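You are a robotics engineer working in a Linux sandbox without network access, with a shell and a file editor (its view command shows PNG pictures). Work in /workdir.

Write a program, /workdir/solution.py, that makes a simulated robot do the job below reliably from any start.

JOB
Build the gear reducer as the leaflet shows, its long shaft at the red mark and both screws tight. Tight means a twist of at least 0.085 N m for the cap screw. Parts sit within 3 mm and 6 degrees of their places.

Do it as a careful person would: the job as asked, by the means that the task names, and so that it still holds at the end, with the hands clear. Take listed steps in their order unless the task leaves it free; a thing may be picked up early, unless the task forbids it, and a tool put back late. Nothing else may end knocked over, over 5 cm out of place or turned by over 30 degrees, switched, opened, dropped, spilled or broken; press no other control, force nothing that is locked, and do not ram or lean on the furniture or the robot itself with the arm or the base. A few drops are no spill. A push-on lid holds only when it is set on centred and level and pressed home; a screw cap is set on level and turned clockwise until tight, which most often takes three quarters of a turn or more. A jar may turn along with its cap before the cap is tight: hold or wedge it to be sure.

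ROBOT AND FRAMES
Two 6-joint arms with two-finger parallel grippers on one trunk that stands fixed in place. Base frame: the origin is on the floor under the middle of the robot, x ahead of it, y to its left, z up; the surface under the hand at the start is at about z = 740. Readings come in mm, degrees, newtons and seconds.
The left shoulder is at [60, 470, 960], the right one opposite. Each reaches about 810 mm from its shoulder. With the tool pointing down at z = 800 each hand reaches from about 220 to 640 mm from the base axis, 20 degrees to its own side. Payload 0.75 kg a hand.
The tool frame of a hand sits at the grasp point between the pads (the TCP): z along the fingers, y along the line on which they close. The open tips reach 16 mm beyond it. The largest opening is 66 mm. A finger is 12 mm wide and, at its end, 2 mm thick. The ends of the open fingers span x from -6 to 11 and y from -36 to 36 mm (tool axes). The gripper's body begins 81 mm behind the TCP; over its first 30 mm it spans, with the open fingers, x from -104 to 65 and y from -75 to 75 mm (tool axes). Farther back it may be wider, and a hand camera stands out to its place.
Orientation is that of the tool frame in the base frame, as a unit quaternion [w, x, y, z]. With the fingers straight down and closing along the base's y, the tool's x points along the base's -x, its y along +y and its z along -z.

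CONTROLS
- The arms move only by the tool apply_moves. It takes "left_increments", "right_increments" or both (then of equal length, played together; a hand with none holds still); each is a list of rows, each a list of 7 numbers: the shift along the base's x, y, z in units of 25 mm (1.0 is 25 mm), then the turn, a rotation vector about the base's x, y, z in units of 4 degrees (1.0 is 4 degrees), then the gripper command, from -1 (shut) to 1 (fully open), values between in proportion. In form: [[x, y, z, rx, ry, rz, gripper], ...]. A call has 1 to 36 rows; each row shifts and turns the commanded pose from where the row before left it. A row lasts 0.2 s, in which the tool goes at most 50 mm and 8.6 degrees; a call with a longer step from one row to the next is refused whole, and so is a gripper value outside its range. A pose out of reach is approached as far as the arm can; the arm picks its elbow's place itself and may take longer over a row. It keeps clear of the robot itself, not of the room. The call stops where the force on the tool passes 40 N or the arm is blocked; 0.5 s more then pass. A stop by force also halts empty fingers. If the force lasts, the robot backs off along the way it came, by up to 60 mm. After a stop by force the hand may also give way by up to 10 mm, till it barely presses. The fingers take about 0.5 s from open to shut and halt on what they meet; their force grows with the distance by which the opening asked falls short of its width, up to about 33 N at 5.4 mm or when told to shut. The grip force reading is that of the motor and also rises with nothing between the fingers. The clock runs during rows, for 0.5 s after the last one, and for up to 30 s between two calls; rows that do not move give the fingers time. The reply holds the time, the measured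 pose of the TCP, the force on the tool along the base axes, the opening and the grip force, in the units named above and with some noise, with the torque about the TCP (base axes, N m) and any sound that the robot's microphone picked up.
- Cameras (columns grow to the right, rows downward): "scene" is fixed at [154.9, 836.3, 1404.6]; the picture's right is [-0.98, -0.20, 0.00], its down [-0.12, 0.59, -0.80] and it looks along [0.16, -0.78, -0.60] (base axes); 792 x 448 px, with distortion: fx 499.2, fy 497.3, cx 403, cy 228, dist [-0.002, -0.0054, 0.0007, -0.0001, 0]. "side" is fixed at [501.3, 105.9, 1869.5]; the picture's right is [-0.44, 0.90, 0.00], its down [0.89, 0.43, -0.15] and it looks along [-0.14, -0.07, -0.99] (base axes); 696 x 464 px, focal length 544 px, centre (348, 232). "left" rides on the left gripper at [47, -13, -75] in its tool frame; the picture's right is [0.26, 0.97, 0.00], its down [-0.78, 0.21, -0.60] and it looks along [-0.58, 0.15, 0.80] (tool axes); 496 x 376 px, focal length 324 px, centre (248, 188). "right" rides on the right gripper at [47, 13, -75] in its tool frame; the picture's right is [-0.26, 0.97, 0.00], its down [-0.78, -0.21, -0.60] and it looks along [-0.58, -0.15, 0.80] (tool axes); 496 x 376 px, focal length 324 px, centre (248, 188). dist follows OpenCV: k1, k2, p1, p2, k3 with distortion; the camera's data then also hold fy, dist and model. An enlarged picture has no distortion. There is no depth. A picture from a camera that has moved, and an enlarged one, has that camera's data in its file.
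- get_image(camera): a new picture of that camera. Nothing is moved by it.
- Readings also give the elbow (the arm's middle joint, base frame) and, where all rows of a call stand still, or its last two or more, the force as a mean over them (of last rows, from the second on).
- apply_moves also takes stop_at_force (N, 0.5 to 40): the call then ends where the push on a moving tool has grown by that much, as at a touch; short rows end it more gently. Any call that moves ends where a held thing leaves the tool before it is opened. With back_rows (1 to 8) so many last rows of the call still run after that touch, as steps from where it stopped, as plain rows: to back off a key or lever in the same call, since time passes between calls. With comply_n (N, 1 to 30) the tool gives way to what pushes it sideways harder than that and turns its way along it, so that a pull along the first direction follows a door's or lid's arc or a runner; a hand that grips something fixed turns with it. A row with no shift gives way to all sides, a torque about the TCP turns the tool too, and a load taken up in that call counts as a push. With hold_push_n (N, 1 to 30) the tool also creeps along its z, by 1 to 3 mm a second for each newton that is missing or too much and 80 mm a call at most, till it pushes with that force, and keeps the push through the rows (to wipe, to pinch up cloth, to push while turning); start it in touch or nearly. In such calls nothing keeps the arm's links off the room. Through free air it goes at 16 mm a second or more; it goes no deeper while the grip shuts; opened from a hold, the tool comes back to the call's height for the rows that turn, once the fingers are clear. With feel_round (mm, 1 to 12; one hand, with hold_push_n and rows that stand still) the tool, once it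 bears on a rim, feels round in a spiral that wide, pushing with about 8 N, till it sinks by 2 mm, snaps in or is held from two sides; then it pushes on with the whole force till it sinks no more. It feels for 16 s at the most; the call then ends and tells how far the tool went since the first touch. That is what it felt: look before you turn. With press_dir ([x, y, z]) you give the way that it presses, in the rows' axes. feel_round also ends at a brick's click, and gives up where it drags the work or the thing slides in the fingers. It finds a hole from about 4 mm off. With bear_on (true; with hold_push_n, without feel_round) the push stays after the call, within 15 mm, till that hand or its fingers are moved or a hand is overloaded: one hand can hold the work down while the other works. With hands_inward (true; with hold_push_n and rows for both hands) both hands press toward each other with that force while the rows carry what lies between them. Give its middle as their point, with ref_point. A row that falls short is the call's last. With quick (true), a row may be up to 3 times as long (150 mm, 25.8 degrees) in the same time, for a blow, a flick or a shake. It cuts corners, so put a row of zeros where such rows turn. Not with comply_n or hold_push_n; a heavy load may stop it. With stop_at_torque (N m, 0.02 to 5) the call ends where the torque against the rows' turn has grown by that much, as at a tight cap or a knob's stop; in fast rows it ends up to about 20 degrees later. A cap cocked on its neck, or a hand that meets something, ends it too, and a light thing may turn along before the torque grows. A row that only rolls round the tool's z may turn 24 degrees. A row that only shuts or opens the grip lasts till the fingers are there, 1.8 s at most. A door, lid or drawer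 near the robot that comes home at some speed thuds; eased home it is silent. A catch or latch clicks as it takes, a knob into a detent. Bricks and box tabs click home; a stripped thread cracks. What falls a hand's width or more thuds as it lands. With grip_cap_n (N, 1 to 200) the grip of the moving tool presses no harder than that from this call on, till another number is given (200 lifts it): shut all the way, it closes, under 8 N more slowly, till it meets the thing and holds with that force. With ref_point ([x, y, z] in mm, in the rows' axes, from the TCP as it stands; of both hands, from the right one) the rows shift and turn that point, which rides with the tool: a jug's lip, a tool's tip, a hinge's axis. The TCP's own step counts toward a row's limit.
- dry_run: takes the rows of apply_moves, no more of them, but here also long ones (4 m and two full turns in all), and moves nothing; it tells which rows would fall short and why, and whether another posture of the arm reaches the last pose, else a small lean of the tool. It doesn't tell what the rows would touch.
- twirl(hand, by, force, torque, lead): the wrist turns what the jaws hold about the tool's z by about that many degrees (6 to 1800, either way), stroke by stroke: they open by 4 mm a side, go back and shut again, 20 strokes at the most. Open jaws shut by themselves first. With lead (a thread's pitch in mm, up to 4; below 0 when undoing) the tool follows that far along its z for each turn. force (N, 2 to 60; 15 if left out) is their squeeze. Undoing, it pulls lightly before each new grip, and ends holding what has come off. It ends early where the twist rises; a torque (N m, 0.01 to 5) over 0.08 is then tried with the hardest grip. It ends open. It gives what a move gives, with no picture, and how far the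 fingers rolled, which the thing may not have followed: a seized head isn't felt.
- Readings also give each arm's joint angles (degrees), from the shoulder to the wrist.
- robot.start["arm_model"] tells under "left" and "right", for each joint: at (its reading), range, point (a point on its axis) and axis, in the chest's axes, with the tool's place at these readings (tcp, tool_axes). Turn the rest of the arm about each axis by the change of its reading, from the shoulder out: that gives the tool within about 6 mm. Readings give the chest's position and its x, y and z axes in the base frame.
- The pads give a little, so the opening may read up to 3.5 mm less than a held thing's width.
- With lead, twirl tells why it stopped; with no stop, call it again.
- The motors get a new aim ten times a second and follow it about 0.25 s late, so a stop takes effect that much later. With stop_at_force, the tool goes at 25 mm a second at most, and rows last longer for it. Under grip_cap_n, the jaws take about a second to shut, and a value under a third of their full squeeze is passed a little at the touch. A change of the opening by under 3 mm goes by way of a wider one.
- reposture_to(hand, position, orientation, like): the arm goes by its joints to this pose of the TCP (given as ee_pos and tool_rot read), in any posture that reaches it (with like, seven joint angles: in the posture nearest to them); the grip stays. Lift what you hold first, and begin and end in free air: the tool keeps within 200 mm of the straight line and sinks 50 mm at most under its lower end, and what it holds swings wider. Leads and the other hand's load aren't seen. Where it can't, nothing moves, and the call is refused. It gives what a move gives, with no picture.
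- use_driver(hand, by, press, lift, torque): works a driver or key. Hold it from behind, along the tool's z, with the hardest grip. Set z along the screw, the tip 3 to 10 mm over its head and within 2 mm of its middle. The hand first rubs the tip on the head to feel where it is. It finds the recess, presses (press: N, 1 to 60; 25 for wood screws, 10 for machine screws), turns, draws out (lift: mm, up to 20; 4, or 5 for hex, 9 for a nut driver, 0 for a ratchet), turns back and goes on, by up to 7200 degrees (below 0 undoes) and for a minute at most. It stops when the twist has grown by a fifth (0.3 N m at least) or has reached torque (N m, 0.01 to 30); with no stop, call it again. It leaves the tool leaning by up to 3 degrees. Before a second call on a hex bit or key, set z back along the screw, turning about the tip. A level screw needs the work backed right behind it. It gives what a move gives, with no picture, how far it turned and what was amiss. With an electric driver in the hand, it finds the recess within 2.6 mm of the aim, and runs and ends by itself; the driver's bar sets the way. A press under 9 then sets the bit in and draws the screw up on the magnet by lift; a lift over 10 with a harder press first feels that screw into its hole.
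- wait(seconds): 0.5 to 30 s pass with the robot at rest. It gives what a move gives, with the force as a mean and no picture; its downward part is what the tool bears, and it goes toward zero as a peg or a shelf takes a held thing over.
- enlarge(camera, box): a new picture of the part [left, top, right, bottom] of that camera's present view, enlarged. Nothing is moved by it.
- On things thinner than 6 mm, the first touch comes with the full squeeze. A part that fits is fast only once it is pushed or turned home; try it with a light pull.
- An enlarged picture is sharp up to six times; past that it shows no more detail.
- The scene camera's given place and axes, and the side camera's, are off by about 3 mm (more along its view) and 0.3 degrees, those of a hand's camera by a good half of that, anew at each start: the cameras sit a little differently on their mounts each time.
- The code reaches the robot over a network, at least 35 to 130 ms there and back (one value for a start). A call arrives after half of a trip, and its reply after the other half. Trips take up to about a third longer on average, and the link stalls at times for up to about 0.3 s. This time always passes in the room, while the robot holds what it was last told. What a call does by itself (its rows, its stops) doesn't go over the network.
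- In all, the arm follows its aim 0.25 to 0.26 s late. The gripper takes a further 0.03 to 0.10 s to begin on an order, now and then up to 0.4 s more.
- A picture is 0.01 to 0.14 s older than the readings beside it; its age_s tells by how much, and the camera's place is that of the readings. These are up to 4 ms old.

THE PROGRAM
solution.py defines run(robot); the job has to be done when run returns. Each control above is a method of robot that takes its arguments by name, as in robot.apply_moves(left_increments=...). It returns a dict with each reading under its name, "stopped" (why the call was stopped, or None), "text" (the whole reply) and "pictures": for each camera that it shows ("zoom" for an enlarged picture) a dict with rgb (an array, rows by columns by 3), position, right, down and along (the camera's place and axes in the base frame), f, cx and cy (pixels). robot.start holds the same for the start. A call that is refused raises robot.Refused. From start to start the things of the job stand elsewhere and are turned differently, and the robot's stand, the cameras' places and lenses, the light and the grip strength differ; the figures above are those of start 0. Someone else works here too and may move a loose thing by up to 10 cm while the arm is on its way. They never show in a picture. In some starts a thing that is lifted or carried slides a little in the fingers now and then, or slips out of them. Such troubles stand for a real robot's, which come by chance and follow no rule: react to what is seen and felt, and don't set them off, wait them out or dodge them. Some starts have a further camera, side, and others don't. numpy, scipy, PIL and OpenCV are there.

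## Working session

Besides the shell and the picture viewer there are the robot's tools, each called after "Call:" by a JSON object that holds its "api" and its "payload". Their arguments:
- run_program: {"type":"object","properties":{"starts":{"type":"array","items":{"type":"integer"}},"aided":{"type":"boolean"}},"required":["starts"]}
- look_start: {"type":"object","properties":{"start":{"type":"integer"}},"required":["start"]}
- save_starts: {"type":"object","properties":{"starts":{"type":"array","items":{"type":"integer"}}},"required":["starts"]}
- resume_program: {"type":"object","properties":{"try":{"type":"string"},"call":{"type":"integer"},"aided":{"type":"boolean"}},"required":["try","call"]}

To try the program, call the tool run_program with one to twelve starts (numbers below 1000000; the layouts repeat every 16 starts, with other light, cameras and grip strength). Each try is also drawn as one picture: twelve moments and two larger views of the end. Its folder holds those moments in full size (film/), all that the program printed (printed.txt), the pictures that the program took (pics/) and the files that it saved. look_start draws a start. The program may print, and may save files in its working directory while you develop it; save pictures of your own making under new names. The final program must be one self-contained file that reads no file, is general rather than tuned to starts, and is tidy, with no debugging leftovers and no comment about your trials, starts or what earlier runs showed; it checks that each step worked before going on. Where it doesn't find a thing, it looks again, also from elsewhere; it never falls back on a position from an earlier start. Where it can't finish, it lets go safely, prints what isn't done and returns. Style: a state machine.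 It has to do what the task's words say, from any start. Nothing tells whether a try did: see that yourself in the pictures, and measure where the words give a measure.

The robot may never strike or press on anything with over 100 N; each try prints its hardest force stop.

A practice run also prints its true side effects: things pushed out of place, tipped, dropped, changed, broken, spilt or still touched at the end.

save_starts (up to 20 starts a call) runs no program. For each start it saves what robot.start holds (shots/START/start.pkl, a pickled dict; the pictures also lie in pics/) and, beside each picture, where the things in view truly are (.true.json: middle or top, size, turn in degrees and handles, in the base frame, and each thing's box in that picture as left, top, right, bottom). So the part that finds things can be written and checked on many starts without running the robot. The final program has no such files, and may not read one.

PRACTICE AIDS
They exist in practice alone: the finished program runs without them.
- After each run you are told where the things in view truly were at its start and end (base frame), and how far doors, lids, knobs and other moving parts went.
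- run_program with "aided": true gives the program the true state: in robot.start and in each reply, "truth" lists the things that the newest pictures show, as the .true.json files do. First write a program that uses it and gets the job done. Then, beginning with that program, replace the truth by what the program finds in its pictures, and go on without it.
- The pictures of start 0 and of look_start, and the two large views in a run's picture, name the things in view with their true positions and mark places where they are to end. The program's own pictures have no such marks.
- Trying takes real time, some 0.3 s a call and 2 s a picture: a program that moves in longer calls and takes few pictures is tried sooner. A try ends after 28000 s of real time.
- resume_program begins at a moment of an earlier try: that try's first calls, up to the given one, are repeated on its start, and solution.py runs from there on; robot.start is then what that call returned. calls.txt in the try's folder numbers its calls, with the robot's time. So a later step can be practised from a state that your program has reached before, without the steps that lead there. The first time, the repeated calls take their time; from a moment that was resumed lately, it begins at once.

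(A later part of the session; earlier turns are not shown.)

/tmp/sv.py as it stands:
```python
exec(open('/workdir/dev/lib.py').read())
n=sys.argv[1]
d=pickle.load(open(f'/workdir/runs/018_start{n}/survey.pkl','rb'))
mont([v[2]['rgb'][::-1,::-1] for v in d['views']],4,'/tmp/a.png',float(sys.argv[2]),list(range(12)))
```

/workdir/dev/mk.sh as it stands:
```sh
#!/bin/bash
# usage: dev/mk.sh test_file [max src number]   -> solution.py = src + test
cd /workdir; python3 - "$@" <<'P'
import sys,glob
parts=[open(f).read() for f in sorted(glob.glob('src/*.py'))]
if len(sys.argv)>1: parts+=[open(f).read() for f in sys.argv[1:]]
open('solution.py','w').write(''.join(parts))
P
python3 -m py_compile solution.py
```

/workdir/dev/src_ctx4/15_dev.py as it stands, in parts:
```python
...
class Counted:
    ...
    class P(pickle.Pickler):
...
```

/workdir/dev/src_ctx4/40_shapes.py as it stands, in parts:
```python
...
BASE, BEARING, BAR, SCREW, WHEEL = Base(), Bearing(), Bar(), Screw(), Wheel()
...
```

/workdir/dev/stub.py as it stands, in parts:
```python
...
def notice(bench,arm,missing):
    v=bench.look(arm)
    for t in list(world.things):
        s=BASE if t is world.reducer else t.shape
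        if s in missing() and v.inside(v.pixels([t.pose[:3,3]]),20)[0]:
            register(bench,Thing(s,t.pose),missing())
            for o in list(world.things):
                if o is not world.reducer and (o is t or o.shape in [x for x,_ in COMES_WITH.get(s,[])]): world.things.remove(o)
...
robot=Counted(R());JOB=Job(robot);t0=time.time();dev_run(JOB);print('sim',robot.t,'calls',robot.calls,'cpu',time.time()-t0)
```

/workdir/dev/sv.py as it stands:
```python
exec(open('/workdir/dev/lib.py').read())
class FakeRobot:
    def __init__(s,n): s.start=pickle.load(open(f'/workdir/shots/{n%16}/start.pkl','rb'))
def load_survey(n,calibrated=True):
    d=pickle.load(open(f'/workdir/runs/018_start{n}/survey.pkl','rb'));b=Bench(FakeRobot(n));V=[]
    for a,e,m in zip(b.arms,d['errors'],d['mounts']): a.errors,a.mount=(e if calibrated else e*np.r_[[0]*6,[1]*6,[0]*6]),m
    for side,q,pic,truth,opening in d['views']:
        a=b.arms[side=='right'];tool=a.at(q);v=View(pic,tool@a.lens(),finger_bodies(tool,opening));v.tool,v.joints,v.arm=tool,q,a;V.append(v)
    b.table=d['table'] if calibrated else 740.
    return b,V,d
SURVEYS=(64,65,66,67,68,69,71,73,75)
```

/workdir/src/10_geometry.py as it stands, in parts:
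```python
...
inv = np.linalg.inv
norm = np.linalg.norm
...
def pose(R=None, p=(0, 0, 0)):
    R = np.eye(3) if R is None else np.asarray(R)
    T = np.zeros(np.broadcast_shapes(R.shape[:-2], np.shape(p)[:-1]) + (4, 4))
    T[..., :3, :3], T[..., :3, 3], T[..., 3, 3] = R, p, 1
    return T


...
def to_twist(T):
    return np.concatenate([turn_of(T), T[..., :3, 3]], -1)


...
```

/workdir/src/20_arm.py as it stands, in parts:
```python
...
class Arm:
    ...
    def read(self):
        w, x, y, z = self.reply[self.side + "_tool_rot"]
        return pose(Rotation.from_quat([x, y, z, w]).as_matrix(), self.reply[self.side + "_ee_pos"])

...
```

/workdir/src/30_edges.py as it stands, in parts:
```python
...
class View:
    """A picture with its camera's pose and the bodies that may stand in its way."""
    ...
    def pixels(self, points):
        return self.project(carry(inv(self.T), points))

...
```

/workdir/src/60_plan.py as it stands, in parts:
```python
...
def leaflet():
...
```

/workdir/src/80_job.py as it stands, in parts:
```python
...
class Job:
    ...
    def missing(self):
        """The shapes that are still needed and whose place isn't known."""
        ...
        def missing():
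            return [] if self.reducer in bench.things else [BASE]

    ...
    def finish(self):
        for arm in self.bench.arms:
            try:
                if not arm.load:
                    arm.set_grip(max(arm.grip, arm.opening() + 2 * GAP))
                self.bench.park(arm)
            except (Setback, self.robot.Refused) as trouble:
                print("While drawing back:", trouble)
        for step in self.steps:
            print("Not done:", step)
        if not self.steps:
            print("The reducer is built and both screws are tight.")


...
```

```bash
cd /workdir; cat > /tmp/nt.py <<'E'
exec(open('/workdir/dev/sv.py').read())
say=lambda *a:None;show=lambda *a:'';snapshot=lambda *a:None
def crop(v,points):
    px=np.clip(v.pixels(points),0,v.size);half=v.size*np.clip(((px.max(0)-px.min(0))/v.size).max(),1/6,1)/2;mid=np.clip((px.max(0)+px.min(0))/2,half,v.size-half);k=v.size[0]/2/half[0]
    M=np.array([[k,0,-k*(mid[0]-half[0])+.5*k-.5],[0,k,-k*(mid[1]-half[1])+.5*k-.5]]);im=cv2.warpAffine(v.rgb,M,tuple(v.size),flags=cv2.INTER_CUBIC);c=M@np.r_[v.centre,1]+.5
    w=View(dict(rgb=im,f=v.focal*k,cx=c[0],cy=c[1]),v.T,v.screens);w.tool=v.tool;return w
for n in map(int,sys.argv[1:]):
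    b,V,d=load_survey(n,False);out=f'{n} base:'
    for v in V:
        b.things=[];b.look=lambda arm,points=None:v if points is None else crop(v,points)
        notice(b,v.arm,lambda:[] if b.things else [BASE])
        if b.things: out+=' '+str(np.round(to_twist(inv(d['base'])@b.reducer.pose)[2:]))
    print(out)
    b,V,d=load_survey(n);b.reducer.pose=d['base'];b.things=[b.reducer];j=Job.__new__(Job);j.bench=b;j.steps=leaflet();j.arm=b.arms[0];t0=time.time();T=[]
    for v in V:
        t0=time.time();b.look=lambda arm,points=None:v if points is None else crop(v,points);notice(b,v.arm,j.missing);T.append(time.time()-t0)
    err=[(t.shape.name,round(min([norm(t.pose[:2,3]-P[:2,3]) for k,P in d['things'] if k==t.shape.name] or [-1]))) for t in b.things]
    print('   missing',[s.name for s in j.missing()],[e for e in err if e[1]>5],np.round(T,1))
E
export OMP_NUM_THREADS=1; python3 /tmp/nt.py 64 65 66 67 > /tmp/o1 2>&1 & python3 /tmp/nt.py 68 69 71 73 > /tmp/o2 2>&1; wait; cat /tmp/o1 /tmp/o2
```

```text
64 base: [  4. -32. -15.   0.] [  0. -16.  -4.   0.]
   missing ['blue housing', 'green housing', 'bridge bar', 'hand wheel'] [('screw', 31)] [0.2 1.  2.2 8.3 6.9 0.1 0.3 0.8 2.5 1.4 8.  0.5]
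65 base: [ 2. 18.  0.  1.] [2. 9. 4. 1.] [ -0. -17.  28.   1.]
   missing ['hand wheel'] [('bearing', 6)] [1.4 1.7 5.8 1.8 3.8 1.2 0.8 0.7 2.6 0.8 0.5 0.2]
66 base: [-2. 26. 16.  1.] [-2. 17. 17.  1.] [-4. -1. 11.  1.]
   missing ['green housing', 'bearing', 'small gear', 'hand wheel'] [] [1.3 0.1 0.5 6.  1.6 0.5 0.3 0.1 1.5 0.5 1.3 0.3]
67 base: [ -0. -23.  -5.   1.] [-1.  4. -9.  1.] [-1. -2. -9.  1.]
   missing ['blue housing', 'green housing', 'small gear', 'hand wheel'] [] [0.5 0.1 2.5 3.1 5.7 4.4 0.8 0.2 2.  1.  6.4 0.3]
68 base: [ 0. 12.  6.  0.] [ 0. 14. -3.  0.] [ -1.  37. -16.   0.]
   missing ['blue housing', 'bearing', 'small gear', 'hand wheel'] [] [3.5 1.9 4.5 2.9 2.8 0.6 0.1 0.5 2.3 1.2 1.4 0.3]
69 base: [ 2. -0. -2.  0.] [ -4.  23. -24.   0.]
   missing ['blue housing', 'bearing'] [] [1.5 0.3 3.  3.1 4.1 0.9 1.3 0.1 2.7 1.2 1.1 0.4]
71 base: [1. 2. 3. 1.] [1. 6. 5. 1.] [1. 5. 0. 1.]
   missing ['blue housing', 'bearing', 'small gear', 'hand wheel'] [] [0.1 0.1 1.1 4.3 5.7 0.7 3.3 0.8 1.1 1.7 1.5 0.7]
73 base: [  0. -31.  -7.   0.] [ 2.  5. -2.  0.]
   missing ['blue housing', 'bearing', 'small gear', 'bridge bar', 'hand wheel'] [] [0.1 0.1 0.2 3.8 1.7 0.6 2.2 0.1 0.3 7.  5.6 0.2]
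```

```bash
cd /workdir; sed -i 's/^say=lambda \*a:None;/say=lambda *a:VERB and print(*[round(float(x),2) if isinstance(x,float) else x for x in a]);VERB=0;/; s/b.things=\[b.reducer\];j=/b.things=[b.reducer];VERB=int(os.environ.get("V",0));j=/' /tmp/nt.py; V=1 OMP_NUM_THREADS=1 python3 /tmp/nt.py 73 | cut -c1-120 | head -50
```

```text
73 base: [  0. -31.  -7.   0.] [ 2.  5. -2.  0.]
  identify rack 0.87 0.55 0.91 0.54 [497.34 133.23 735.76] -81.86 1.42 
  identify green housing 0.91 0.74 0.73 0.6 [255.38 200.14 738.42] 0.67 0.88 
  identify hand wheel 0.69 0.57 0.42 0.35 [255.08 199.61 733.41] 0.0 0.75 
  identify bearing 0.71 0.71 0.49 0.49 [567.68 148.6  738.18] 0.0 0.29 
  identify bearing 1.0 1.0 0.57 0.57 [405.45 302.18 745.72] 0.0 0.59 
  identify bearing 1.0 1.0 0.57 0.57 [269.44 310.19 745.64] 0.0 0.28 
  identify blue housing 0.96 0.85 0.57 0.5 [264.4   12.94 737.6 ] -14.28 0.86 
  identify blue housing 1.0 1.0 0.45 0.45 [300.38 106.88 737.11] 42.42 0.95 
  identify bearing 0.76 0.76 0.57 0.57 [407.4  302.66 737.79] 0.0 0.69 
  identify large gear 0.47 0.41 0.27 0.23 [ 661.62 -344.42  741.11] 3.59 3.98 
  identify bearing 0.91 0.91 0.6 0.6 [564.07 148.93 744.57] -0.0 1.03 
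  identify large gear 0.98 0.74 0.79 0.59 [ 258.53 -563.46  738.26] -3.41 1.14 
  identify tool block 0.85 0.71 0.81 0.68 [ 526.07 -452.3   746.77] -81.88 1.06 
  identify hand wheel 0.94 0.94 0.47 0.47 [ 446.65 -509.6   727.71] 0.0 0.53 
  identify small gear 0.97 0.97 0.79 0.79 [ 365.79 -466.21  737.38] 6.37 0.53 
  identify large gear 0.99 0.77 0.82 0.64 [ 273.17 -367.93  738.4 ] 5.61 1.07 
  identify hand wheel 0.83 0.42 0.42 0.22 [ 441.56 -508.62  737.89] -0.0 0.92 
  identify small gear 0.79 0.79 0.58 0.58 [ 403.19 -363.07  737.28] -2.07 0.25 
  identify small gear 0.53 0.53 0.3 0.3 [ 424.27 -249.26  737.89] 1.69 1.2 
  identify bridge bar 0.77 0.41 0.77 0.41 [ 253.81 -166.37  748.93] 84.65 2.53 
  identify bridge bar 0.61 0.36 0.6 0.36 [ 249.38 -227.85  752.42] 84.82 0.24 
  identify blue housing 0.75 0.69 0.53 0.51 [300.39 112.19 733.39] 42.65 0.97 
  identify blue housing 0.96 0.69 0.61 0.45 [264.15  16.1  736.83] -14.88 2.24 
  identify bridge bar 0.83 0.52 0.82 0.52 [ 254.16 -167.54  751.44] 84.8 1.48 
  identify bridge bar 0.64 0.54 0.6 0.52 [ 259.66 -105.88  753.49] 84.82 1.31 
   missing ['blue housing', 'bearing', 'small gear', 'bridge bar', 'hand wheel'] [] [0.1 0.1 0.2 4.2 2.3 0.6 2.2 0.1 0.3
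```

```bash
cd /workdir; cat > dev/t_full.py <<'E'

def dev_setup(job, n):
    plan, first = job.plan, [True]
    def wrapped():
        if first and n % 16 in (10, 11, 12, 13):
            job.steps = [job.steps[k] for k in (0, 3, 6, 13, 14, 15, 16, 17, 18)]
        first.clear()
        if job.robot.t > 2000: return job.finish
        return plan()
    wrapped.__name__ = "plan"; job.plan = wrapped
    recover = job.recover
    def limited():
        if job.robot.t > 2000 or job.setbacks > 6: return job.give_up
        return recover()
    limited.__name__ = "recover"; job.recover = limited
E
sed -i 's/^        for step in self.steps:\n            print("Not done:", step)//' src/80_job.py; python3 - <<'P'
p='/workdir/src/80_job.py';s=open(p).read()
s=s.replace('''        for step in self.steps:
            print("Not done:", step)
        if not self.steps:
            print("The reducer is built and both screws are tight.")''','''        if self.steps:
            return print("Not done:", self.step, "and", len(self.steps) - 1, "more")  #dev
            print("Not done:", "; ".join(map(str, self.steps)))
        else:
            print("The reducer is built and both screws are tight.")''')
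open(p,'w').write(s)
P
OMP_NUM_THREADS=1 python3 dev/stub.py 11 /workdir/dev/t_full.py | tail -3; dev/mk.sh dev/t_full.py
```

```text
The reducer is built and both screws are tight.
sim 633.2000000000086 calls 350 cpu 16.05838656425476
```

Call:
{"api": "run_program", "payload": {"starts": [128,129,130,131,132,133,135,137,138,139,140,141], "aided": true}}

```text
start 128: the program ran to its end; ended at 564 s after 309 calls; force stops 0; side effects: none; picture: runs/019_start128/film.png
truly, at the start (base frame, mm): reducer base middle [397.0, 48.0, 786.0], turned -92.0 degrees; flanged housing middle [269.0, 377.0, 751.0], turned 168.0 degrees; ball bearing middle [337.0, 408.0, 746.0], turned -133.0 degrees; long shaft middle [476.0, 334.0, 795.0], turned -95.0 degrees; flanged housing middle [241.0, 300.0, 750.0], turned 171.0 degrees; ball bearing middle [492.0, 135.0, 746.0], turned -131.0 degrees; short shaft middle [470.0, 275.0, 786.0], turned -95.0 degrees; flanged housing middle [331.0, 263.0, 751.0], turned 75.0 degrees; ball bearing middle [486.0, 191.0, 746.0], turned 55.0 degrees; stepped shaft middle [481.0, 394.0, 786.0], turned -95.0 degrees; small gear middle [280.0, -126.0, 751.0], turned -110.0 degrees; large gear middle [266.0, -237.0, 751.0], turned 5.0 degrees; small gear middle [424.0, -252.0, 751.0], turned -36.0 degrees; large gear middle [327.0, -361.0, 751.0], turned 73.0 degrees; bridge bar middle [280.0, 49.0, 757.0], turned -97.0 degrees; hand wheel middle [535.0, -365.0, 751.0], turned 106.0 degrees
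truly, at the end (base frame, mm): reducer base middle [397.0, 47.0, 786.0], turned -92.0 degrees; flanged housing middle [394.0, -13.0, 765.0], turned -3.0 degrees; ball bearing middle [396.0, 47.0, 774.0], turned -160.0 degrees; long shaft middle [476.0, 334.0, 795.0], turned -95.0 degrees; flanged housing middle [396.0, 47.0, 764.0], turned 178.0 degrees; ball bearing middle [292.0, 276.0, 746.0], turned -120.0 degrees; short shaft middle [470.0, 275.0, 786.0], turned -95.0 degrees; flanged housing middle [399.0, 107.0, 765.0], turned -2.0 degrees; ball bearing middle [399.0, 107.0, 774.0], turned 48.0 degrees; stepped shaft middle [481.0, 394.0, 786.0], turned -95.0 degrees; small gear middle [280.0, -126.0, 751.0], turned -110.0 degrees; large gear middle [266.0, -237.0, 751.0], turned 5.0 degrees; small gear middle [424.0, -252.0, 751.0], turned -36.0 degrees; large gear middle [327.0, -361.0, 751.0], turned 73.0 degrees; bridge bar middle [280.0, 49.0, 757.0], turned -97.0 degrees; hand wheel middle [535.0, -365.0, 751.0], turned 106.0 degrees
Giving up: the bearing hangs 11 mm above its place
Not done: seating a bearing, +0 mm along the base and 14 more

start 129: the program ran to its end; ended at 795 s after 416 calls; force stops 0; side effects: none; picture: runs/019_start129/film.png
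truly, at the start (base frame, mm): reducer base middle [565.0, 29.0, 786.0], turned 90.0 degrees; flanged housing middle [441.0, 368.0, 751.0], turned -48.0 degrees; ball bearing middle [367.0, 218.0, 746.0], turned -102.0 degrees; long shaft middle [620.0, 324.0, 795.0], turned -96.0 degrees; flanged housing middle [347.0, 442.0, 750.0], turned 46.0 degrees; ball bearing middle [549.0, 501.0, 746.0], turned -101.0 degrees; short shaft middle [613.0, 264.0, 786.0], turned -96.0 degrees; flanged housing middle [478.0, 226.0, 751.0], turned -88.0 degrees; ball bearing middle [588.0, 399.0, 754.0], turned 70.0 degrees; stepped shaft middle [626.0, 383.0, 786.0], turned -96.0 degrees; small gear middle [514.0, -163.0, 751.0], turned -58.0 degrees; large gear middle [363.0, -219.0, 751.0], turned 3.0 degrees; small gear middle [473.0, -261.0, 751.0], turned 31.0 degrees; large gear middle [433.0, -388.0, 751.0], turned -115.0 degrees; bridge bar middle [393.0, -26.0, 757.0], turned -93.0 degrees; hand wheel middle [650.0, -474.0, 751.0], turned 131.0 degrees
truly, at the end (base frame, mm): reducer base middle [565.0, 29.0, 786.0], turned 90.0 degrees; flanged housing middle [565.0, 89.0, 765.0], turned 0.0 degrees; ball bearing middle [419.0, 223.0, 746.0], turned 31.0 degrees; long shaft middle [620.0, 324.0, 795.0], turned -96.0 degrees; flanged housing middle [565.0, 30.0, 764.0], turned -1.0 degrees; ball bearing middle [564.0, -30.0, 774.0], turned 165.0 degrees; short shaft middle [613.0, 264.0, 786.0], turned -96.0 degrees; flanged housing middle [564.0, -30.0, 765.0], turned 180.0 degrees; ball bearing middle [588.0, 399.0, 754.0], turned 70.0 degrees; stepped shaft middle [626.0, 383.0, 786.0], turned -96.0 degrees; small gear middle [514.0, -163.0, 751.0], turned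 -58.0 degrees; large gear middle [363.0, -219.0, 751.0], turned 3.0 degrees; small gear middle [473.0, -261.0, 751.0], turned 31.0 degrees; large gear middle [433.0, -388.0, 751.0], turned -115.0 degrees; bridge bar middle [393.0, -26.0, 757.0], turned -93.0 degrees; hand wheel middle [650.0, -474.0, 751.0], turned 131.0 degrees
Giving up: the bearing hangs 12 mm above its place
Not done: seating a bearing, -60 mm along the base and 15 more

start 130: the program ran to its end; ended at 1221 s after 677 calls; force stops 0; side effects: none; picture: runs/019_start130/film.png
truly, at the start (base frame, mm): reducer base middle [443.0, 34.0, 786.0], turned -95.0 degrees; flanged housing middle [369.0, 520.0, 751.0], turned -1.0 degrees; ball bearing middle [352.0, 424.0, 746.0], turned 176.0 degrees; long shaft middle [488.0, 293.0, 795.0], turned -87.0 degrees; flanged housing middle [281.0, 414.0, 750.0], turned -116.0 degrees; ball bearing middle [641.0, 300.0, 746.0], turned -18.0 degrees; short shaft middle [492.0, 233.0, 786.0], turned -87.0 degrees; flanged housing middle [329.0, 294.0, 751.0], turned 179.0 degrees; ball bearing middle [546.0, 125.0, 746.0], turned 62.0 degrees; stepped shaft middle [485.0, 353.0, 786.0], turned -87.0 degrees; small gear middle [407.0, -207.0, 751.0], turned 103.0 degrees; large gear middle [304.0, -212.0, 751.0], turned -80.0 degrees; small gear middle [420.0, -287.0, 751.0], turned -126.0 degrees; large gear middle [327.0, -475.0, 751.0], turned -87.0 degrees; bridge bar middle [318.0, 112.0, 757.0], turned -96.0 degrees; hand wheel middle [258.0, -357.0, 751.0], turned -121.0 degrees
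truly, at the end (base frame, mm): reducer base middle [443.0, 34.0, 786.0], turned -95.0 degrees; flanged housing middle [437.0, -25.0, 765.0], turned -6.0 degrees; ball bearing middle [449.0, 94.0, 774.0], turned 128.0 degrees; long shaft middle [488.0, 293.0, 795.0], turned -87.0 degrees; flanged housing middle [443.0, 34.0, 764.0], turned -5.0 degrees; ball bearing middle [437.0, -26.0, 774.0], turned -63.0 degrees; short shaft middle [492.0, 233.0, 786.0], turned -87.0 degrees; flanged housing middle [449.0, 94.0, 765.0], turned 175.0 degrees; ball bearing middle [443.0, 34.0, 774.0], turned 57.0 degrees; stepped shaft middle [485.0, 353.0, 786.0], turned -87.0 degrees; small gear middle [407.0, -207.0, 751.0], turned 103.0 degrees; large gear middle [304.0, -212.0, 751.0], turned -80.0 degrees; small gear middle [420.0, -287.0, 751.0], turned -126.0 degrees; large gear middle [327.0, -475.0, 751.0], turned -87.0 degrees; bridge bar middle [318.0, 112.0, 757.0], turned -96.0 degrees; hand wheel middle [258.0, -357.0, 751.0], turned -121.0 degrees
Giving up: not found: long shaft
Not done: seating a long shaft, -60 mm along the base and 12 more

start 131: the program ran to its end; ended at 1362 s after 712 calls; force stops 0; side effects: none; picture: runs/019_start131/film.png
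truly, at the start (base frame, mm): reducer base middle [522.0, -6.0, 786.0], turned -104.0 degrees; flanged housing middle [333.0, 271.0, 751.0], turned 170.0 degrees; ball bearing middle [392.0, 208.0, 746.0], turned -99.0 degrees; long shaft middle [548.0, 247.0, 795.0], turned -90.0 degrees; flanged housing middle [494.0, 412.0, 750.0], turned 77.0 degrees; ball bearing middle [297.0, 383.0, 746.0], turned -24.0 degrees; short shaft middle [547.0, 187.0, 786.0], turned -90.0 degrees; flanged housing middle [355.0, 129.0, 751.0], turned -80.0 degrees; ball bearing middle [416.0, 284.0, 746.0], turned 105.0 degrees; stepped shaft middle [548.0, 307.0, 786.0], turned -90.0 degrees; small gear middle [435.0, -223.0, 751.0], turned -123.0 degrees; large gear middle [313.0, -284.0, 751.0], turned 8.0 degrees; small gear middle [439.0, -328.0, 751.0], turned -150.0 degrees; large gear middle [343.0, -436.0, 751.0], turned 82.0 degrees; bridge bar middle [345.0, -87.0, 757.0], turned -86.0 degrees; hand wheel middle [508.0, -438.0, 751.0], turned 77.0 degrees
truly, at the end (base frame, mm): reducer base middle [522.0, -6.0, 786.0], turned -104.0 degrees; flanged housing middle [508.0, -64.0, 765.0], turned 166.0 degrees; ball bearing middle [521.0, -5.0, 774.0], turned -132.0 degrees; long shaft middle [548.0, 247.0, 795.0], turned -90.0 degrees; flanged housing middle [522.0, -5.0, 764.0], turned -14.0 degrees; ball bearing middle [508.0, -64.0, 774.0], turned -53.0 degrees; short shaft middle [547.0, 187.0, 786.0], turned -90.0 degrees; flanged housing middle [537.0, 52.0, 765.0], turned -14.0 degrees; ball bearing middle [537.0, 52.0, 774.0], turned 53.0 degrees; stepped shaft middle [548.0, 307.0, 786.0], turned -90.0 degrees; small gear middle [435.0, -223.0, 751.0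], turned -123.0 degrees; large gear middle [313.0, -284.0, 751.0], turned 8.0 degrees; small gear middle [439.0, -328.0, 751.0], turned -150.0 degrees; large gear middle [343.0, -436.0, 751.0], turned 82.0 degrees; bridge bar middle [345.0, -87.0, 757.0], turned -86.0 degrees; hand wheel middle [508.0, -438.0, 751.0], turned 77.0 degrees
Giving up: not found: long shaft
Not done: seating a long shaft, -60 mm along the base and 12 more

start 132: the program ran to its end; ended at 1283 s after 671 calls; force stops 0; side effects: none; picture: runs/019_start132/film.png
truly, at the start (base frame, mm): reducer base middle [556.0, 66.0, 786.0], turned -70.0 degrees; flanged housing middle [368.0, 412.0, 751.0], turned 166.0 degrees; ball bearing middle [436.0, 90.0, 746.0], turned 0.0 degrees; long shaft middle [575.0, 350.0, 795.0], turned -90.0 degrees; flanged housing middle [667.0, 465.0, 750.0], turned 14.0 degrees; ball bearing middle [706.0, 221.0, 746.0], turned 84.0 degrees; short shaft middle [575.0, 290.0, 786.0], turned -90.0 degrees; flanged housing middle [413.0, 271.0, 751.0], turned -12.0 degrees; ball bearing middle [413.0, 350.0, 746.0], turned 165.0 degrees; stepped shaft middle [575.0, 410.0, 786.0], turned -90.0 degrees; small gear middle [507.0, -167.0, 751.0], turned -41.0 degrees; large gear middle [391.0, -185.0, 751.0], turned -77.0 degrees; small gear middle [455.0, -291.0, 751.0], turned -77.0 degrees; large gear middle [429.0, -394.0, 751.0], turned -54.0 degrees; bridge bar middle [375.0, 56.0, 757.0], turned -96.0 degrees; hand wheel middle [552.0, -328.0, 751.0], turned -153.0 degrees
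truly, at the end (base frame, mm): reducer base middle [556.0, 66.0, 786.0], turned -70.0 degrees; flanged housing middle [575.0, 10.0, 765.0], turned -160.0 degrees; ball bearing middle [537.0, 123.0, 774.0], turned -3.0 degrees; long shaft middle [575.0, 350.0, 795.0], turned -90.0 degrees; flanged housing middle [556.0, 67.0, 764.0], turned 19.0 degrees; ball bearing middle [575.0, 10.0, 774.0], turned 62.0 degrees; short shaft middle [575.0, 290.0, 786.0], turned -90.0 degrees; flanged housing middle [536.0, 123.0, 765.0], turned 20.0 degrees; ball bearing middle [557.0, 66.0, 774.0], turned -155.0 degrees; stepped shaft middle [575.0, 410.0, 786.0], turned -90.0 degrees; small gear middle [507.0, -167.0, 751.0], turned -41.0 degrees; large gear middle [391.0, -185.0, 751.0], turned -77.0 degrees; small gear middle [455.0, -291.0, 751.0], turned -77.0 degrees; large gear middle [429.0, -394.0, 751.0], turned -54.0 degrees; bridge bar middle [375.0, 56.0, 757.0], turned -96.0 degrees; hand wheel middle [552.0, -328.0, 751.0], turned -153.0 degrees
Giving up: not found: long shaft
Not done: seating a long shaft, -60 mm along the base and 12 more

start 133: the program ran to its end; ended at 856 s after 467 calls; force stops 0; side effects: none; picture: runs/019_start133/film.png
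truly, at the start (base frame, mm): reducer base middle [530.0, 35.0, 786.0], turned -75.0 degrees; flanged housing middle [357.0, 308.0, 751.0], turned 108.0 degrees; ball bearing middle [321.0, 77.0, 746.0], turned -121.0 degrees; long shaft middle [571.0, 291.0, 795.0], turned -87.0 degrees; flanged housing middle [457.0, 483.0, 750.0], turned -110.0 degrees; ball bearing middle [375.0, 430.0, 746.0], turned -164.0 degrees; short shaft middle [574.0, 231.0, 786.0], turned -87.0 degrees; flanged housing middle [383.0, 189.0, 751.0], turned -173.0 degrees; ball bearing middle [632.0, 318.0, 746.0], turned 17.0 degrees; stepped shaft middle [568.0, 351.0, 786.0], turned -87.0 degrees; small gear middle [505.0, -204.0, 751.0], turned -80.0 degrees; large gear middle [373.0, -221.0, 751.0], turned -50.0 degrees; small gear middle [504.0, -305.0, 751.0], turned -43.0 degrees; large gear middle [495.0, -507.0, 751.0], turned -58.0 degrees; bridge bar middle [397.0, 2.0, 757.0], turned -87.0 degrees; hand wheel middle [340.0, -327.0, 751.0], turned -91.0 degrees
truly, at the end (base frame, mm): reducer base middle [529.0, 36.0, 786.0], turned -75.0 degrees; flanged housing middle [544.0, -22.0, 765.0], turned 15.0 degrees; ball bearing middle [513.0, 94.0, 774.0], turned -105.0 degrees; long shaft middle [513.0, 94.0, 813.0], turned -104.0 degrees; flanged housing middle [529.0, 35.0, 764.0], turned -165.0 degrees; ball bearing middle [529.0, 35.0, 774.0], turned -137.0 degrees; short shaft middle [573.0, 231.0, 786.0], turned -87.0 degrees; flanged housing middle [514.0, 94.0, 765.0], turned -165.0 degrees; ball bearing middle [544.0, -21.0, 774.0], turned 60.0 degrees; stepped shaft middle [568.0, 351.0, 786.0], turned -88.0 degrees; small gear middle [505.0, -204.0, 751.0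], turned -80.0 degrees; large gear middle [373.0, -221.0, 751.0], turned -50.0 degrees; small gear middle [504.0, -305.0, 751.0], turned -43.0 degrees; large gear middle [495.0, -507.0, 751.0], turned -58.0 degrees; bridge bar middle [397.0, 2.0, 757.0], turned -87.0 degrees; hand wheel middle [340.0, -327.0, 751.0], turned -91.0 degrees
Giving up: the short shaft can't be reached
Not done: seating a short shaft, +0 mm along the base and 11 more

start 135: the program ran to its end; ended at 441 s after 254 calls; force stops 0; side effects: none; picture: runs/019_start135/film.png
truly, at the start (base frame, mm): reducer base middle [507.0, -132.0, 786.0], turned 90.0 degrees; flanged housing middle [267.0, 112.0, 751.0], turned 13.0 degrees; ball bearing middle [520.0, 127.0, 746.0], turned -33.0 degrees; long shaft middle [435.0, 177.0, 795.0], turned -84.0 degrees; flanged housing middle [420.0, 364.0, 750.0], turned -14.0 degrees; ball bearing middle [580.0, 66.0, 746.0], turned 87.0 degrees; short shaft middle [441.0, 117.0, 786.0], turned -84.0 degrees; flanged housing middle [239.0, 33.0, 751.0], turned -161.0 degrees; ball bearing middle [422.0, -9.0, 746.0], turned 74.0 degrees; stepped shaft middle [428.0, 236.0, 786.0], turned -84.0 degrees; small gear middle [441.0, -321.0, 751.0], turned -81.0 degrees; large gear middle [263.0, -368.0, 751.0], turned -144.0 degrees; small gear middle [371.0, -407.0, 751.0], turned -61.0 degrees; large gear middle [292.0, -540.0, 751.0], turned -99.0 degrees; bridge bar middle [327.0, -132.0, 757.0], turned -84.0 degrees; hand wheel middle [560.0, -388.0, 751.0], turned -27.0 degrees
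truly, at the end (base frame, mm): reducer base middle [507.0, -132.0, 786.0], turned 90.0 degrees; flanged housing middle [507.0, -72.0, 765.0], turned 0.0 degrees; ball bearing middle [520.0, 127.0, 746.0], turned -33.0 degrees; long shaft middle [435.0, 177.0, 795.0], turned -84.0 degrees; flanged housing middle [508.0, -132.0, 764.0], turned 0.0 degrees; ball bearing middle [580.0, 66.0, 746.0], turned 87.0 degrees; short shaft middle [441.0, 117.0, 786.0], turned -84.0 degrees; flanged housing middle [507.0, -192.0, 765.0], turned -180.0 degrees; ball bearing middle [507.0, -192.0, 774.0], turned 38.0 degrees; stepped shaft middle [428.0, 236.0, 786.0], turned -84.0 degrees; small gear middle [441.0, -321.0, 751.0], turned -81.0 degrees; large gear middle [263.0, -368.0, 751.0], turned -144.0 degrees; small gear middle [371.0, -407.0, 751.0], turned -61.0 degrees; large gear middle [292.0, -540.0, 751.0], turned -99.0 degrees; bridge bar middle [327.0, -132.0, 757.0], turned -84.0 degrees; hand wheel middle [560.0, -388.0, 751.0], turned -27.0 degrees
Giving up: the bearing wasn't caught
Not done: seating a bearing, -60 mm along the base and 15 more

start 137: the program ran to its end; ended at 1721 s after 860 calls; force stops 0; side effects: none; picture: runs/019_start137/film.png
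truly, at the start (base frame, mm): reducer base middle [459.0, -141.0, 786.0], turned 59.0 degrees; flanged housing middle [303.0, 105.0, 751.0], turned -139.0 degrees; ball bearing middle [272.0, 307.0, 746.0], turned 7.0 degrees; long shaft middle [498.0, 131.0, 795.0], turned -83.0 degrees; flanged housing middle [259.0, 198.0, 750.0], turned 1.0 degrees; ball bearing middle [570.0, 146.0, 746.0], turned -159.0 degrees; short shaft middle [506.0, 71.0, 786.0], turned -83.0 degrees; flanged housing middle [268.0, 12.0, 751.0], turned -15.0 degrees; ball bearing middle [410.0, 299.0, 746.0], turned -70.0 degrees; stepped shaft middle [490.0, 190.0, 786.0], turned -83.0 degrees; small gear middle [406.0, -365.0, 751.0], turned -57.0 degrees; large gear middle [277.0, -370.0, 751.0], turned -66.0 degrees; small gear middle [368.0, -468.0, 751.0], turned -102.0 degrees; large gear middle [261.0, -565.0, 751.0], turned -58.0 degrees; bridge bar middle [258.0, -169.0, 757.0], turned -95.0 degrees; hand wheel middle [445.0, -510.0, 751.0], turned -162.0 degrees
truly, at the end (base frame, mm): reducer base middle [459.0, -141.0, 786.0], turned 59.0 degrees; flanged housing middle [490.0, -90.0, 765.0], turned 148.0 degrees; ball bearing middle [458.0, -141.0, 774.0], turned -33.0 degrees; long shaft middle [427.0, -193.0, 813.0], turned -110.0 degrees; flanged housing middle [458.0, -141.0, 764.0], turned -31.0 degrees; ball bearing middle [490.0, -90.0, 774.0], turned -180.0 degrees; short shaft middle [458.0, -141.0, 804.0], turned -111.0 degrees; flanged housing middle [427.0, -192.0, 765.0], turned -31.0 degrees; ball bearing middle [427.0, -193.0, 774.0], turned -133.0 degrees; stepped shaft middle [488.0, 193.0, 786.0], turned -83.0 degrees; small gear middle [406.0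, -365.0, 751.0], turned -57.0 degrees; large gear middle [277.0, -370.0, 751.0], turned -66.0 degrees; small gear middle [368.0, -468.0, 751.0], turned -102.0 degrees; large gear middle [261.0, -565.0, 751.0], turned -58.0 degrees; bridge bar middle [258.0, -169.0, 757.0], turned -95.0 degrees; hand wheel middle [445.0, -510.0, 751.0], turned -162.0 degrees
Giving up: not found: stepped shaft
Not done: seating a stepped shaft, +60 mm along the base and 10 more

start 138: the program ran to its end; ended at 829 s after 436 calls; force stops 0; side effects: none; picture: runs/019_start138/film.png
truly, at the start (base frame, mm): reducer base middle [436.0, 84.0, 786.0], turned -82.0 degrees; flanged housing middle [286.0, 361.0, 751.0], turned -14.0 degrees; ball bearing middle [326.0, 266.0, 746.0], turned -75.0 degrees; long shaft middle [475.0, 350.0, 795.0], turned -90.0 degrees; flanged housing middle [563.0, 437.0, 750.0], turned 20.0 degrees; ball bearing middle [259.0, 520.0, 746.0], turned 65.0 degrees; short shaft middle [475.0, 290.0, 786.0], turned -90.0 degrees; flanged housing middle [253.0, 249.0, 751.0], turned -155.0 degrees; ball bearing middle [546.0, 156.0, 746.0], turned 109.0 degrees; stepped shaft middle [475.0, 410.0, 786.0], turned -90.0 degrees; small gear middle [405.0, -101.0, 751.0], turned -62.0 degrees; large gear middle [302.0, -176.0, 751.0], turned 169.0 degrees; small gear middle [445.0, -261.0, 751.0], turned -92.0 degrees; large gear middle [295.0, -295.0, 751.0], turned -16.0 degrees; bridge bar middle [248.0, 41.0, 757.0], turned -87.0 degrees; hand wheel middle [365.0, -438.0, 751.0], turned 134.0 degrees
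truly, at the end (base frame, mm): reducer base middle [436.0, 84.0, 786.0], turned -82.0 degrees; flanged housing middle [286.0, 361.0, 751.0], turned -14.0 degrees; ball bearing middle [428.0, 144.0, 774.0], turned -75.0 degrees; long shaft middle [386.0, 187.0, 762.0], turned 86.0 degrees; flanged housing middle [563.0, 437.0, 750.0], turned 20.0 degrees; ball bearing middle [259.0, 520.0, 746.0], turned 65.0 degrees; short shaft middle [474.0, 290.0, 786.0], turned -90.0 degrees; flanged housing middle [428.0, 144.0, 765.0], turned -172.0 degrees; ball bearing middle [546.0, 156.0, 746.0], turned 109.0 degrees; stepped shaft middle [474.0, 409.0, 786.0], turned -90.0 degrees; small gear middle [405.0, -101.0, 751.0], turned -62.0 degrees; large gear middle [302.0, -176.0, 751.0], turned 169.0 degrees; small gear middle [445.0, -261.0, 751.0], turned -92.0 degrees; large gear middle [295.0, -295.0, 751.0], turned -16.0 degrees; bridge bar middle [248.0, 41.0, 757.0], turned -87.0 degrees; hand wheel middle [365.0, -438.0, 751.0], turned 134.0 degrees
Giving up: not found: long shaft
Not done: seating a long shaft, -60 mm along the base and 6 more

start 139: the program ran to its end; ended at 243 s after 133 calls; force stops 0; side effects: none; picture: runs/019_start139/film.png
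truly, at the start (base frame, mm): reducer base middle [416.0, -136.0, 786.0], turned -90.0 degrees; flanged housing middle [499.0, 330.0, 751.0], turned -18.0 degrees; ball bearing middle [523.0, 49.0, 746.0], turned 12.0 degrees; long shaft middle [412.0, 139.0, 795.0], turned -110.0 degrees; flanged housing middle [245.0, 182.0, 750.0], turned -24.0 degrees; ball bearing middle [529.0, -15.0, 746.0], turned -60.0 degrees; short shaft middle [391.0, 83.0, 786.0], turned -110.0 degrees; flanged housing middle [588.0, 190.0, 751.0], turned 47.0 degrees; ball bearing middle [221.0, 44.0, 746.0], turned 177.0 degrees; stepped shaft middle [432.0, 196.0, 786.0], turned -110.0 degrees; small gear middle [482.0, -339.0, 751.0], turned -46.0 degrees; large gear middle [261.0, -369.0, 751.0], turned -178.0 degrees; small gear middle [410.0, -435.0, 751.0], turned 24.0 degrees; large gear middle [316.0, -517.0, 751.0], turned 76.0 degrees; bridge bar middle [272.0, -148.0, 757.0], turned -103.0 degrees; hand wheel middle [469.0, -600.0, 751.0], turned -124.0 degrees
truly, at the end (base frame, mm): reducer base middle [416.0, -136.0, 786.0], turned -90.0 degrees; flanged housing middle [499.0, 330.0, 751.0], turned -18.0 degrees; ball bearing middle [523.0, 49.0, 746.0], turned 12.0 degrees; long shaft middle [412.0, 139.0, 795.0], turned -110.0 degrees; flanged housing middle [245.0, 182.0, 750.0], turned -24.0 degrees; ball bearing middle [529.0, -15.0, 746.0], turned -60.0 degrees; short shaft middle [391.0, 83.0, 786.0], turned -110.0 degrees; flanged housing middle [416.0, -76.0, 765.0], turned 0.0 degrees; ball bearing middle [221.0, 44.0, 746.0], turned 177.0 degrees; stepped shaft middle [432.0, 196.0, 786.0], turned -110.0 degrees; small gear middle [482.0, -339.0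, 751.0], turned -46.0 degrees; large gear middle [261.0, -369.0, 751.0], turned -178.0 degrees; small gear middle [410.0, -435.0, 751.0], turned 24.0 degrees; large gear middle [316.0, -517.0, 751.0], turned 76.0 degrees; bridge bar middle [272.0, -148.0, 757.0], turned -103.0 degrees; hand wheel middle [469.0, -600.0, 751.0], turned -124.0 degrees
Giving up: the right hand met something on its way
Not done: seating a bearing, -60 mm along the base and 7 more

start 140: the program ran to its end; ended at 773 s after 393 calls; force stops 0; side effects: none; picture: runs/019_start140/film.png
truly, at the start (base frame, mm): reducer base middle [454.0, -19.0, 786.0], turned 74.0 degrees; flanged housing middle [328.0, 262.0, 751.0], turned -147.0 degrees; ball bearing middle [474.0, 393.0, 746.0], turned -75.0 degrees; long shaft middle [475.0, 250.0, 795.0], turned -90.0 degrees; flanged housing middle [583.0, 283.0, 750.0], turned -57.0 degrees; ball bearing middle [311.0, 350.0, 746.0], turned -34.0 degrees; short shaft middle [475.0, 190.0, 786.0], turned -90.0 degrees; flanged housing middle [298.0, 154.0, 751.0], turned -126.0 degrees; ball bearing middle [253.0, 275.0, 746.0], turned 21.0 degrees; stepped shaft middle [475.0, 310.0, 786.0], turned -90.0 degrees; small gear middle [432.0, -221.0, 751.0], turned -99.0 degrees; large gear middle [299.0, -258.0, 751.0], turned -107.0 degrees; small gear middle [412.0, -329.0, 751.0], turned -55.0 degrees; large gear middle [252.0, -422.0, 751.0], turned -171.0 degrees; bridge bar middle [291.0, -56.0, 757.0], turned -96.0 degrees; hand wheel middle [359.0, -486.0, 751.0], turned 17.0 degrees
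truly, at the end (base frame, mm): reducer base middle [454.0, -19.0, 786.0], turned 74.0 degrees; flanged housing middle [328.0, 262.0, 751.0], turned -147.0 degrees; ball bearing middle [437.0, -77.0, 775.0], turned -138.0 degrees; long shaft middle [436.0, -81.0, 814.0], turned -124.0 degrees; flanged housing middle [583.0, 283.0, 750.0], turned -57.0 degrees; ball bearing middle [311.0, 350.0, 746.0], turned -34.0 degrees; short shaft middle [473.0, 191.0, 786.0], turned -90.0 degrees; flanged housing middle [437.0, -77.0, 766.0], turned 164.0 degrees; ball bearing middle [253.0, 275.0, 746.0], turned 21.0 degrees; stepped shaft middle [473.0, 311.0, 786.0], turned -90.0 degrees; small gear middle [431.0, -222.0, 751.0], turned -98.0 degrees; large gear middle [299.0, -258.0, 751.0], turned -107.0 degrees; small gear middle [412.0, -329.0, 751.0], turned -55.0 degrees; large gear middle [252.0, -422.0, 751.0], turned -171.0 degrees; bridge bar middle [458.0, -28.0, 837.0], turned -112.0 degrees; hand wheel middle [359.0, -486.0, 751.0], turned 17.0 degrees
Giving up: the screw isn't where it was
Not done: seating a screw, -118 mm along the base and 4 more

start 141: the program ran to its end; ended at 983 s after 540 calls; force stops 0; side effects: none; picture: runs/019_start141/film.png
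truly, at the start (base frame, mm): reducer base middle [404.0, 64.0, 786.0], turned -94.0 degrees; flanged housing middle [291.0, 258.0, 751.0], turned -107.0 degrees; ball bearing middle [384.0, 498.0, 746.0], turned 82.0 degrees; long shaft middle [435.0, 340.0, 795.0], turned -92.0 degrees; flanged housing middle [539.0, 420.0, 750.0], turned 55.0 degrees; ball bearing middle [393.0, 547.0, 746.0], turned 180.0 degrees; short shaft middle [433.0, 280.0, 786.0], turned -92.0 degrees; flanged housing middle [543.0, 208.0, 751.0], turned -173.0 degrees; ball bearing middle [544.0, 108.0, 746.0], turned -57.0 degrees; stepped shaft middle [437.0, 400.0, 786.0], turned -92.0 degrees; small gear middle [415.0, -147.0, 751.0], turned -109.0 degrees; large gear middle [280.0, -195.0, 751.0], turned 43.0 degrees; small gear middle [395.0, -221.0, 751.0], turned -75.0 degrees; large gear middle [380.0, -369.0, 751.0], turned -21.0 degrees; bridge bar middle [272.0, 17.0, 757.0], turned -77.0 degrees; hand wheel middle [560.0, 19.0, 751.0], turned -158.0 degrees
truly, at the end (base frame, mm): reducer base middle [404.0, 64.0, 786.0], turned -94.0 degrees; flanged housing middle [291.0, 258.0, 751.0], turned -107.0 degrees; ball bearing middle [384.0, 498.0, 746.0], turned 82.0 degrees; long shaft middle [435.0, 340.0, 795.0], turned -92.0 degrees; flanged housing middle [539.0, 420.0, 750.0], turned 55.0 degrees; ball bearing middle [408.0, 124.0, 774.0], turned 116.0 degrees; short shaft middle [433.0, 280.0, 786.0], turned -92.0 degrees; flanged housing middle [408.0, 125.0, 765.0], turned 176.0 degrees; ball bearing middle [544.0, 108.0, 746.0], turned -57.0 degrees; stepped shaft middle [437.0, 400.0, 786.0], turned -92.0 degrees; small gear middle [415.0, -147.0, 751.0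], turned -109.0 degrees; large gear middle [280.0, -195.0, 751.0], turned 43.0 degrees; small gear middle [395.0, -221.0, 751.0], turned -75.0 degrees; large gear middle [380.0, -369.0, 751.0], turned -21.0 degrees; bridge bar middle [272.0, 17.0, 757.0], turned -77.0 degrees; hand wheel middle [560.0, 19.0, 751.0], turned -158.0 degrees
Giving up: not found: long shaft
Not done: seating a long shaft, -60 mm along the base and 6 more
```

```bash
cd /workdir; for n in 128 129 130 131 132 133 135 137 138 139 140 141; do echo "## $n: $(grep '!!!!' runs/019_start$n/log.txt | sed "s/!!!! //; s/Setback//; s/the //" | uniq -c | tr -s ' \n' ' ' | cut -c1-700)"; done; sed -n 1,60p runs/019_start128/log.txt | cut -c1-170
```

```text
## 128:  1 ("bearing doesn't sit in its place") 1 Jam('bearing hangs 9 mm above its place') 3 Jam('bearing hangs 12 mm above its place') 1 Jam('bearing hangs 11 mm above its place') 
## 129:  1 Jam('blue housing hangs 3 mm above its place') 1 Jam('green housing hangs 4 mm above its place') 1 Jam('blue housing hangs 2 mm above its place') 1 ("bearing doesn't sit in its place") 1 Jam('bearing hangs 11 mm above its place') 2 Jam('bearing hangs 12 mm above its place') 1 Jam('bearing hangs 11 mm above its place') 1 Jam('bearing hangs 12 mm above its place') 
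## 130:  1 Lost('bearing slipped from the fingers') 1 Lost("long shaft isn't where it was") 6 ('not found: long shaft') 
## 131:  1 Lost("bearing isn't where it was") 1 Lost('bearing slipped from the fingers') 1 Lost("long shaft isn't where it was") 6 ('not found: long shaft') 
## 132:  1 Lost("blue housing isn't where it was") 1 Lost("long shaft isn't where it was") 6 ('not found: long shaft') 
## 133:  1 Jam('green housing hangs 4 mm above its place') 1 Jam('blue housing hangs 3 mm above its place') 1 Jam('bearing hangs 6 mm above its place') 5 ('left hand met something on its way') 1 Lost("short shaft isn't where it was") 1 ('not found: short shaft') 5 Lost("short shaft can't be reached") 
## 135:  1 ("bearing doesn't sit in its place") 4 Lost("bearing wasn't caught") 
## 137:  1 Lost("bearing isn't where it was") 1 Jam('bearing hangs 8 mm above its place') 1 Jam('bearing hangs 10 mm above its place') 1 Lost("stepped shaft isn't where it was") 6 ('not found: stepped shaft') 
## 138:  1 ("blue housing doesn't sit in its place") 1 ("long shaft doesn't sit in its place") 1 Lost("long shaft isn't where it was") 4 ('not found: long shaft') 
## 139:  7 ('right hand met something on its way') 
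## 140:  1 Jam('blue housing has slid in the fingers') 1 Jam('screw hangs 18 mm above its place') 1 ("screw doesn't sit in its place") 1 Jam('screw hangs 19 mm above its place') 1 ("screw doesn't sit in its place") 1 Lost("screw isn't where it was") 1 ("screw doesn't sit in its place") 1 Lost("screw isn't where it was") 
## 141:  1 Lost("long shaft isn't where it was") 6 ('not found: long shaft') 
-- find_base l blue housing t 0 call 0
  identify base 1.0 0.8 0.99 0.8 [389.7 67.9 731.3] -88.77 3.42 [p3]
  identify bearing 0.81 0.81 0.94 0.94 [478.2 160.9 730.9] -0.0 3.2 [p4]
  identify bearing 0.89 0.89 0.95 0.95 [468.7 216.4 732.7] -0.0 2.8 [p5]
  identify bearing 0.44 0.44 0.26 0.26 [789.3 407.1 740.1] 0.0 1.41 [p6]
-- calibrate l blue housing t 0 call 5
      TEXT 6 right joints allow a turn about the tool's z of: [180.0, -160.0]
      TEXT 7 left joints allow a turn about the tool's z of: [130.0, -210.0]
  calib 1.0 240 0.12 [p9]
      TEXT 9 left joints allow a turn about the tool's z of: [240.0, -100.0]
  calib 1.0 262 0.18 [p11]
      TEXT 11 left joints allow a turn about the tool's z of: [210.0, -130.0]
  calib 1.0 211 0.21 [p13]
      TEXT 13 left joints allow a turn about the tool's z of: [80.0, -260.0]
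  calib 0.99 250 0.23 [p15]
      TEXT 15 left joints allow a turn about the tool's z of: [60.0, -290.0]
  calib 0.98 247 0.27 [p17]
      TEXT 17 left joints allow a turn about the tool's z of: [290.0, -50.0]
  calib 0.99 250 0.27 [p19]
      TEXT 19 left joints allow a turn about the tool's z of: [160.0, -180.0]
      TEXT 20 right joints allow a turn about the tool's z of: [140.0, -200.0]
  calib 1.0 259 0.25 [p22]
      TEXT 22 right joints allow a turn about the tool's z of: [90.0, -250.0]
  calib 0.99 264 0.26 [p24]
      TEXT 24 right joints allow a turn about the tool's z of: [100.0, -240.0]
  calib 0.99 268 0.25 [p26]
      TEXT 26 right joints allow a turn about the tool's z of: [210.0, -130.0]
  calib 0.97 257 0.27 [p28]
      TEXT 28 right joints allow a turn about the tool's z of: [250.0, -90.0]
  calib 0.98 250 0.3 [p30]
      TEXT 30 right joints allow a turn about the tool's z of: [210.0, -140.0]
  calib 0.98 255 0.31 [p32]
  errors [-1.1 -0.2 -0.2 1.9 -2.9 2.9 0.1 -0.1 -0. 0.1 -0.4 -1.2 0.1 0.2 -0. -1.1 -0.8 0.4] [-0.5 0.4 -0.7 -0.6 1.8 -0.2 0. 0.1 -0.1 -1.3 -0. -0.6 -0.1 -0.1 -0. 1.1 0.8 -
-- take_stock l blue housing t 59.9 call 31
      TEXT 32 right joints allow a turn about the tool's z of: [200.0, -150.0]
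  identify large gear 0.99 0.62 0.99 0.64 [267.7 -239.3 739.2] 4.17 0.29 [p35]
  identify small gear 0.74 0.74 0.89 0.89 [426.9 -256. 738. ] -0.5 0.37 [p36]
  identify small gear 0.86 0.86 1.0 1.0 [283.6 -127.8 738.2] -2.39 0.07 [p37]
  identify bridge bar 0.57 0.53 0.54 0.5 [277.5 -14.7 756. ] 81.83 1.18 [p38]
  identify bridge bar 0.76 0.76 0.74 0.74 [286.1 44.9 756.4] 82.09 1.6 [p39]
      TEXT 39 right joints allow a turn about the tool's z of: [150.0, -190.0]
  identify large gear 0.99 0.99 0.87 0.87 [327.1 -364.1 739.5] 0.54 0.33 [p42]
  identify hand wheel 0.75 0.75 0.85 0.85 [536.1 -370.2 739.1] -0.0 1.17 [p43]
      TEXT 43 right joints allow a turn about the tool's z of: [180.0, -160.0]
      TEXT 44 left joints allow a turn about the tool's z of: [150.0, -190.0]
  identify rack 0.92 0.92 0.96 0.96 [486. 330.2 739.5] -95.81 1.0 [p47]
  identify green housing 0.87 0.56 0.79 0.53 [248.3 296.3 735.3] -8.95 2.85 [p48]
  identify hand wheel 0.77 0.47 0.57 0.38 [249.4 297.6 734.8] 0.0 1.29 [p49]
  identify blue housing 1.0 1.0 1.0 1.0 [279.1 375.4 740.5] -12.55 0.09 [p50]
  identify bearing 0.81 0.81 0.74 0.74 [498.7 132.5 742.4] -0.0 0.23 [p51]
  identify bearing 0.82 0.82 0.78 0.78 [493.1 188.6 742.7] -0.0 0.38 [p52]
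  identify bearing 1.0 1.0 1.0 1.0 [347. 406.1 743.7] 0.0 0.09 [p53]
      TEXT 53 left joints allow a turn about the tool's z of: [200.0, -140.0]
  identify blue housing 1.0 0.57 0.86 0.5 [339.3 258.9 739. ] 73.74 2.81 [p56]
      TEXT 56 left joints allow a turn about the tool's z of: [200.0, -140.0]
  identify blue housing 0.99 0.99 0.86 0.86 [339.7 261.4 739.9] 73.96 0.31 [p59]
  identify small gear 0.48 0.48 0.27 0.27 [377.7 154.1 732.7] -12.72 1.08 [p60]
      TEXT 60 left joints allow a turn about the tool's z of: [140.0, -200.0]
  identify bearing 0.41 0.41 0.26 0.26 [642.7 157.3 742.3] 0.0 0.17 [p63]
  identify bearing 0.45 0.45 0.27 0.27 [749. -147.8 742.2] 0.0 0.84 [p64]
```

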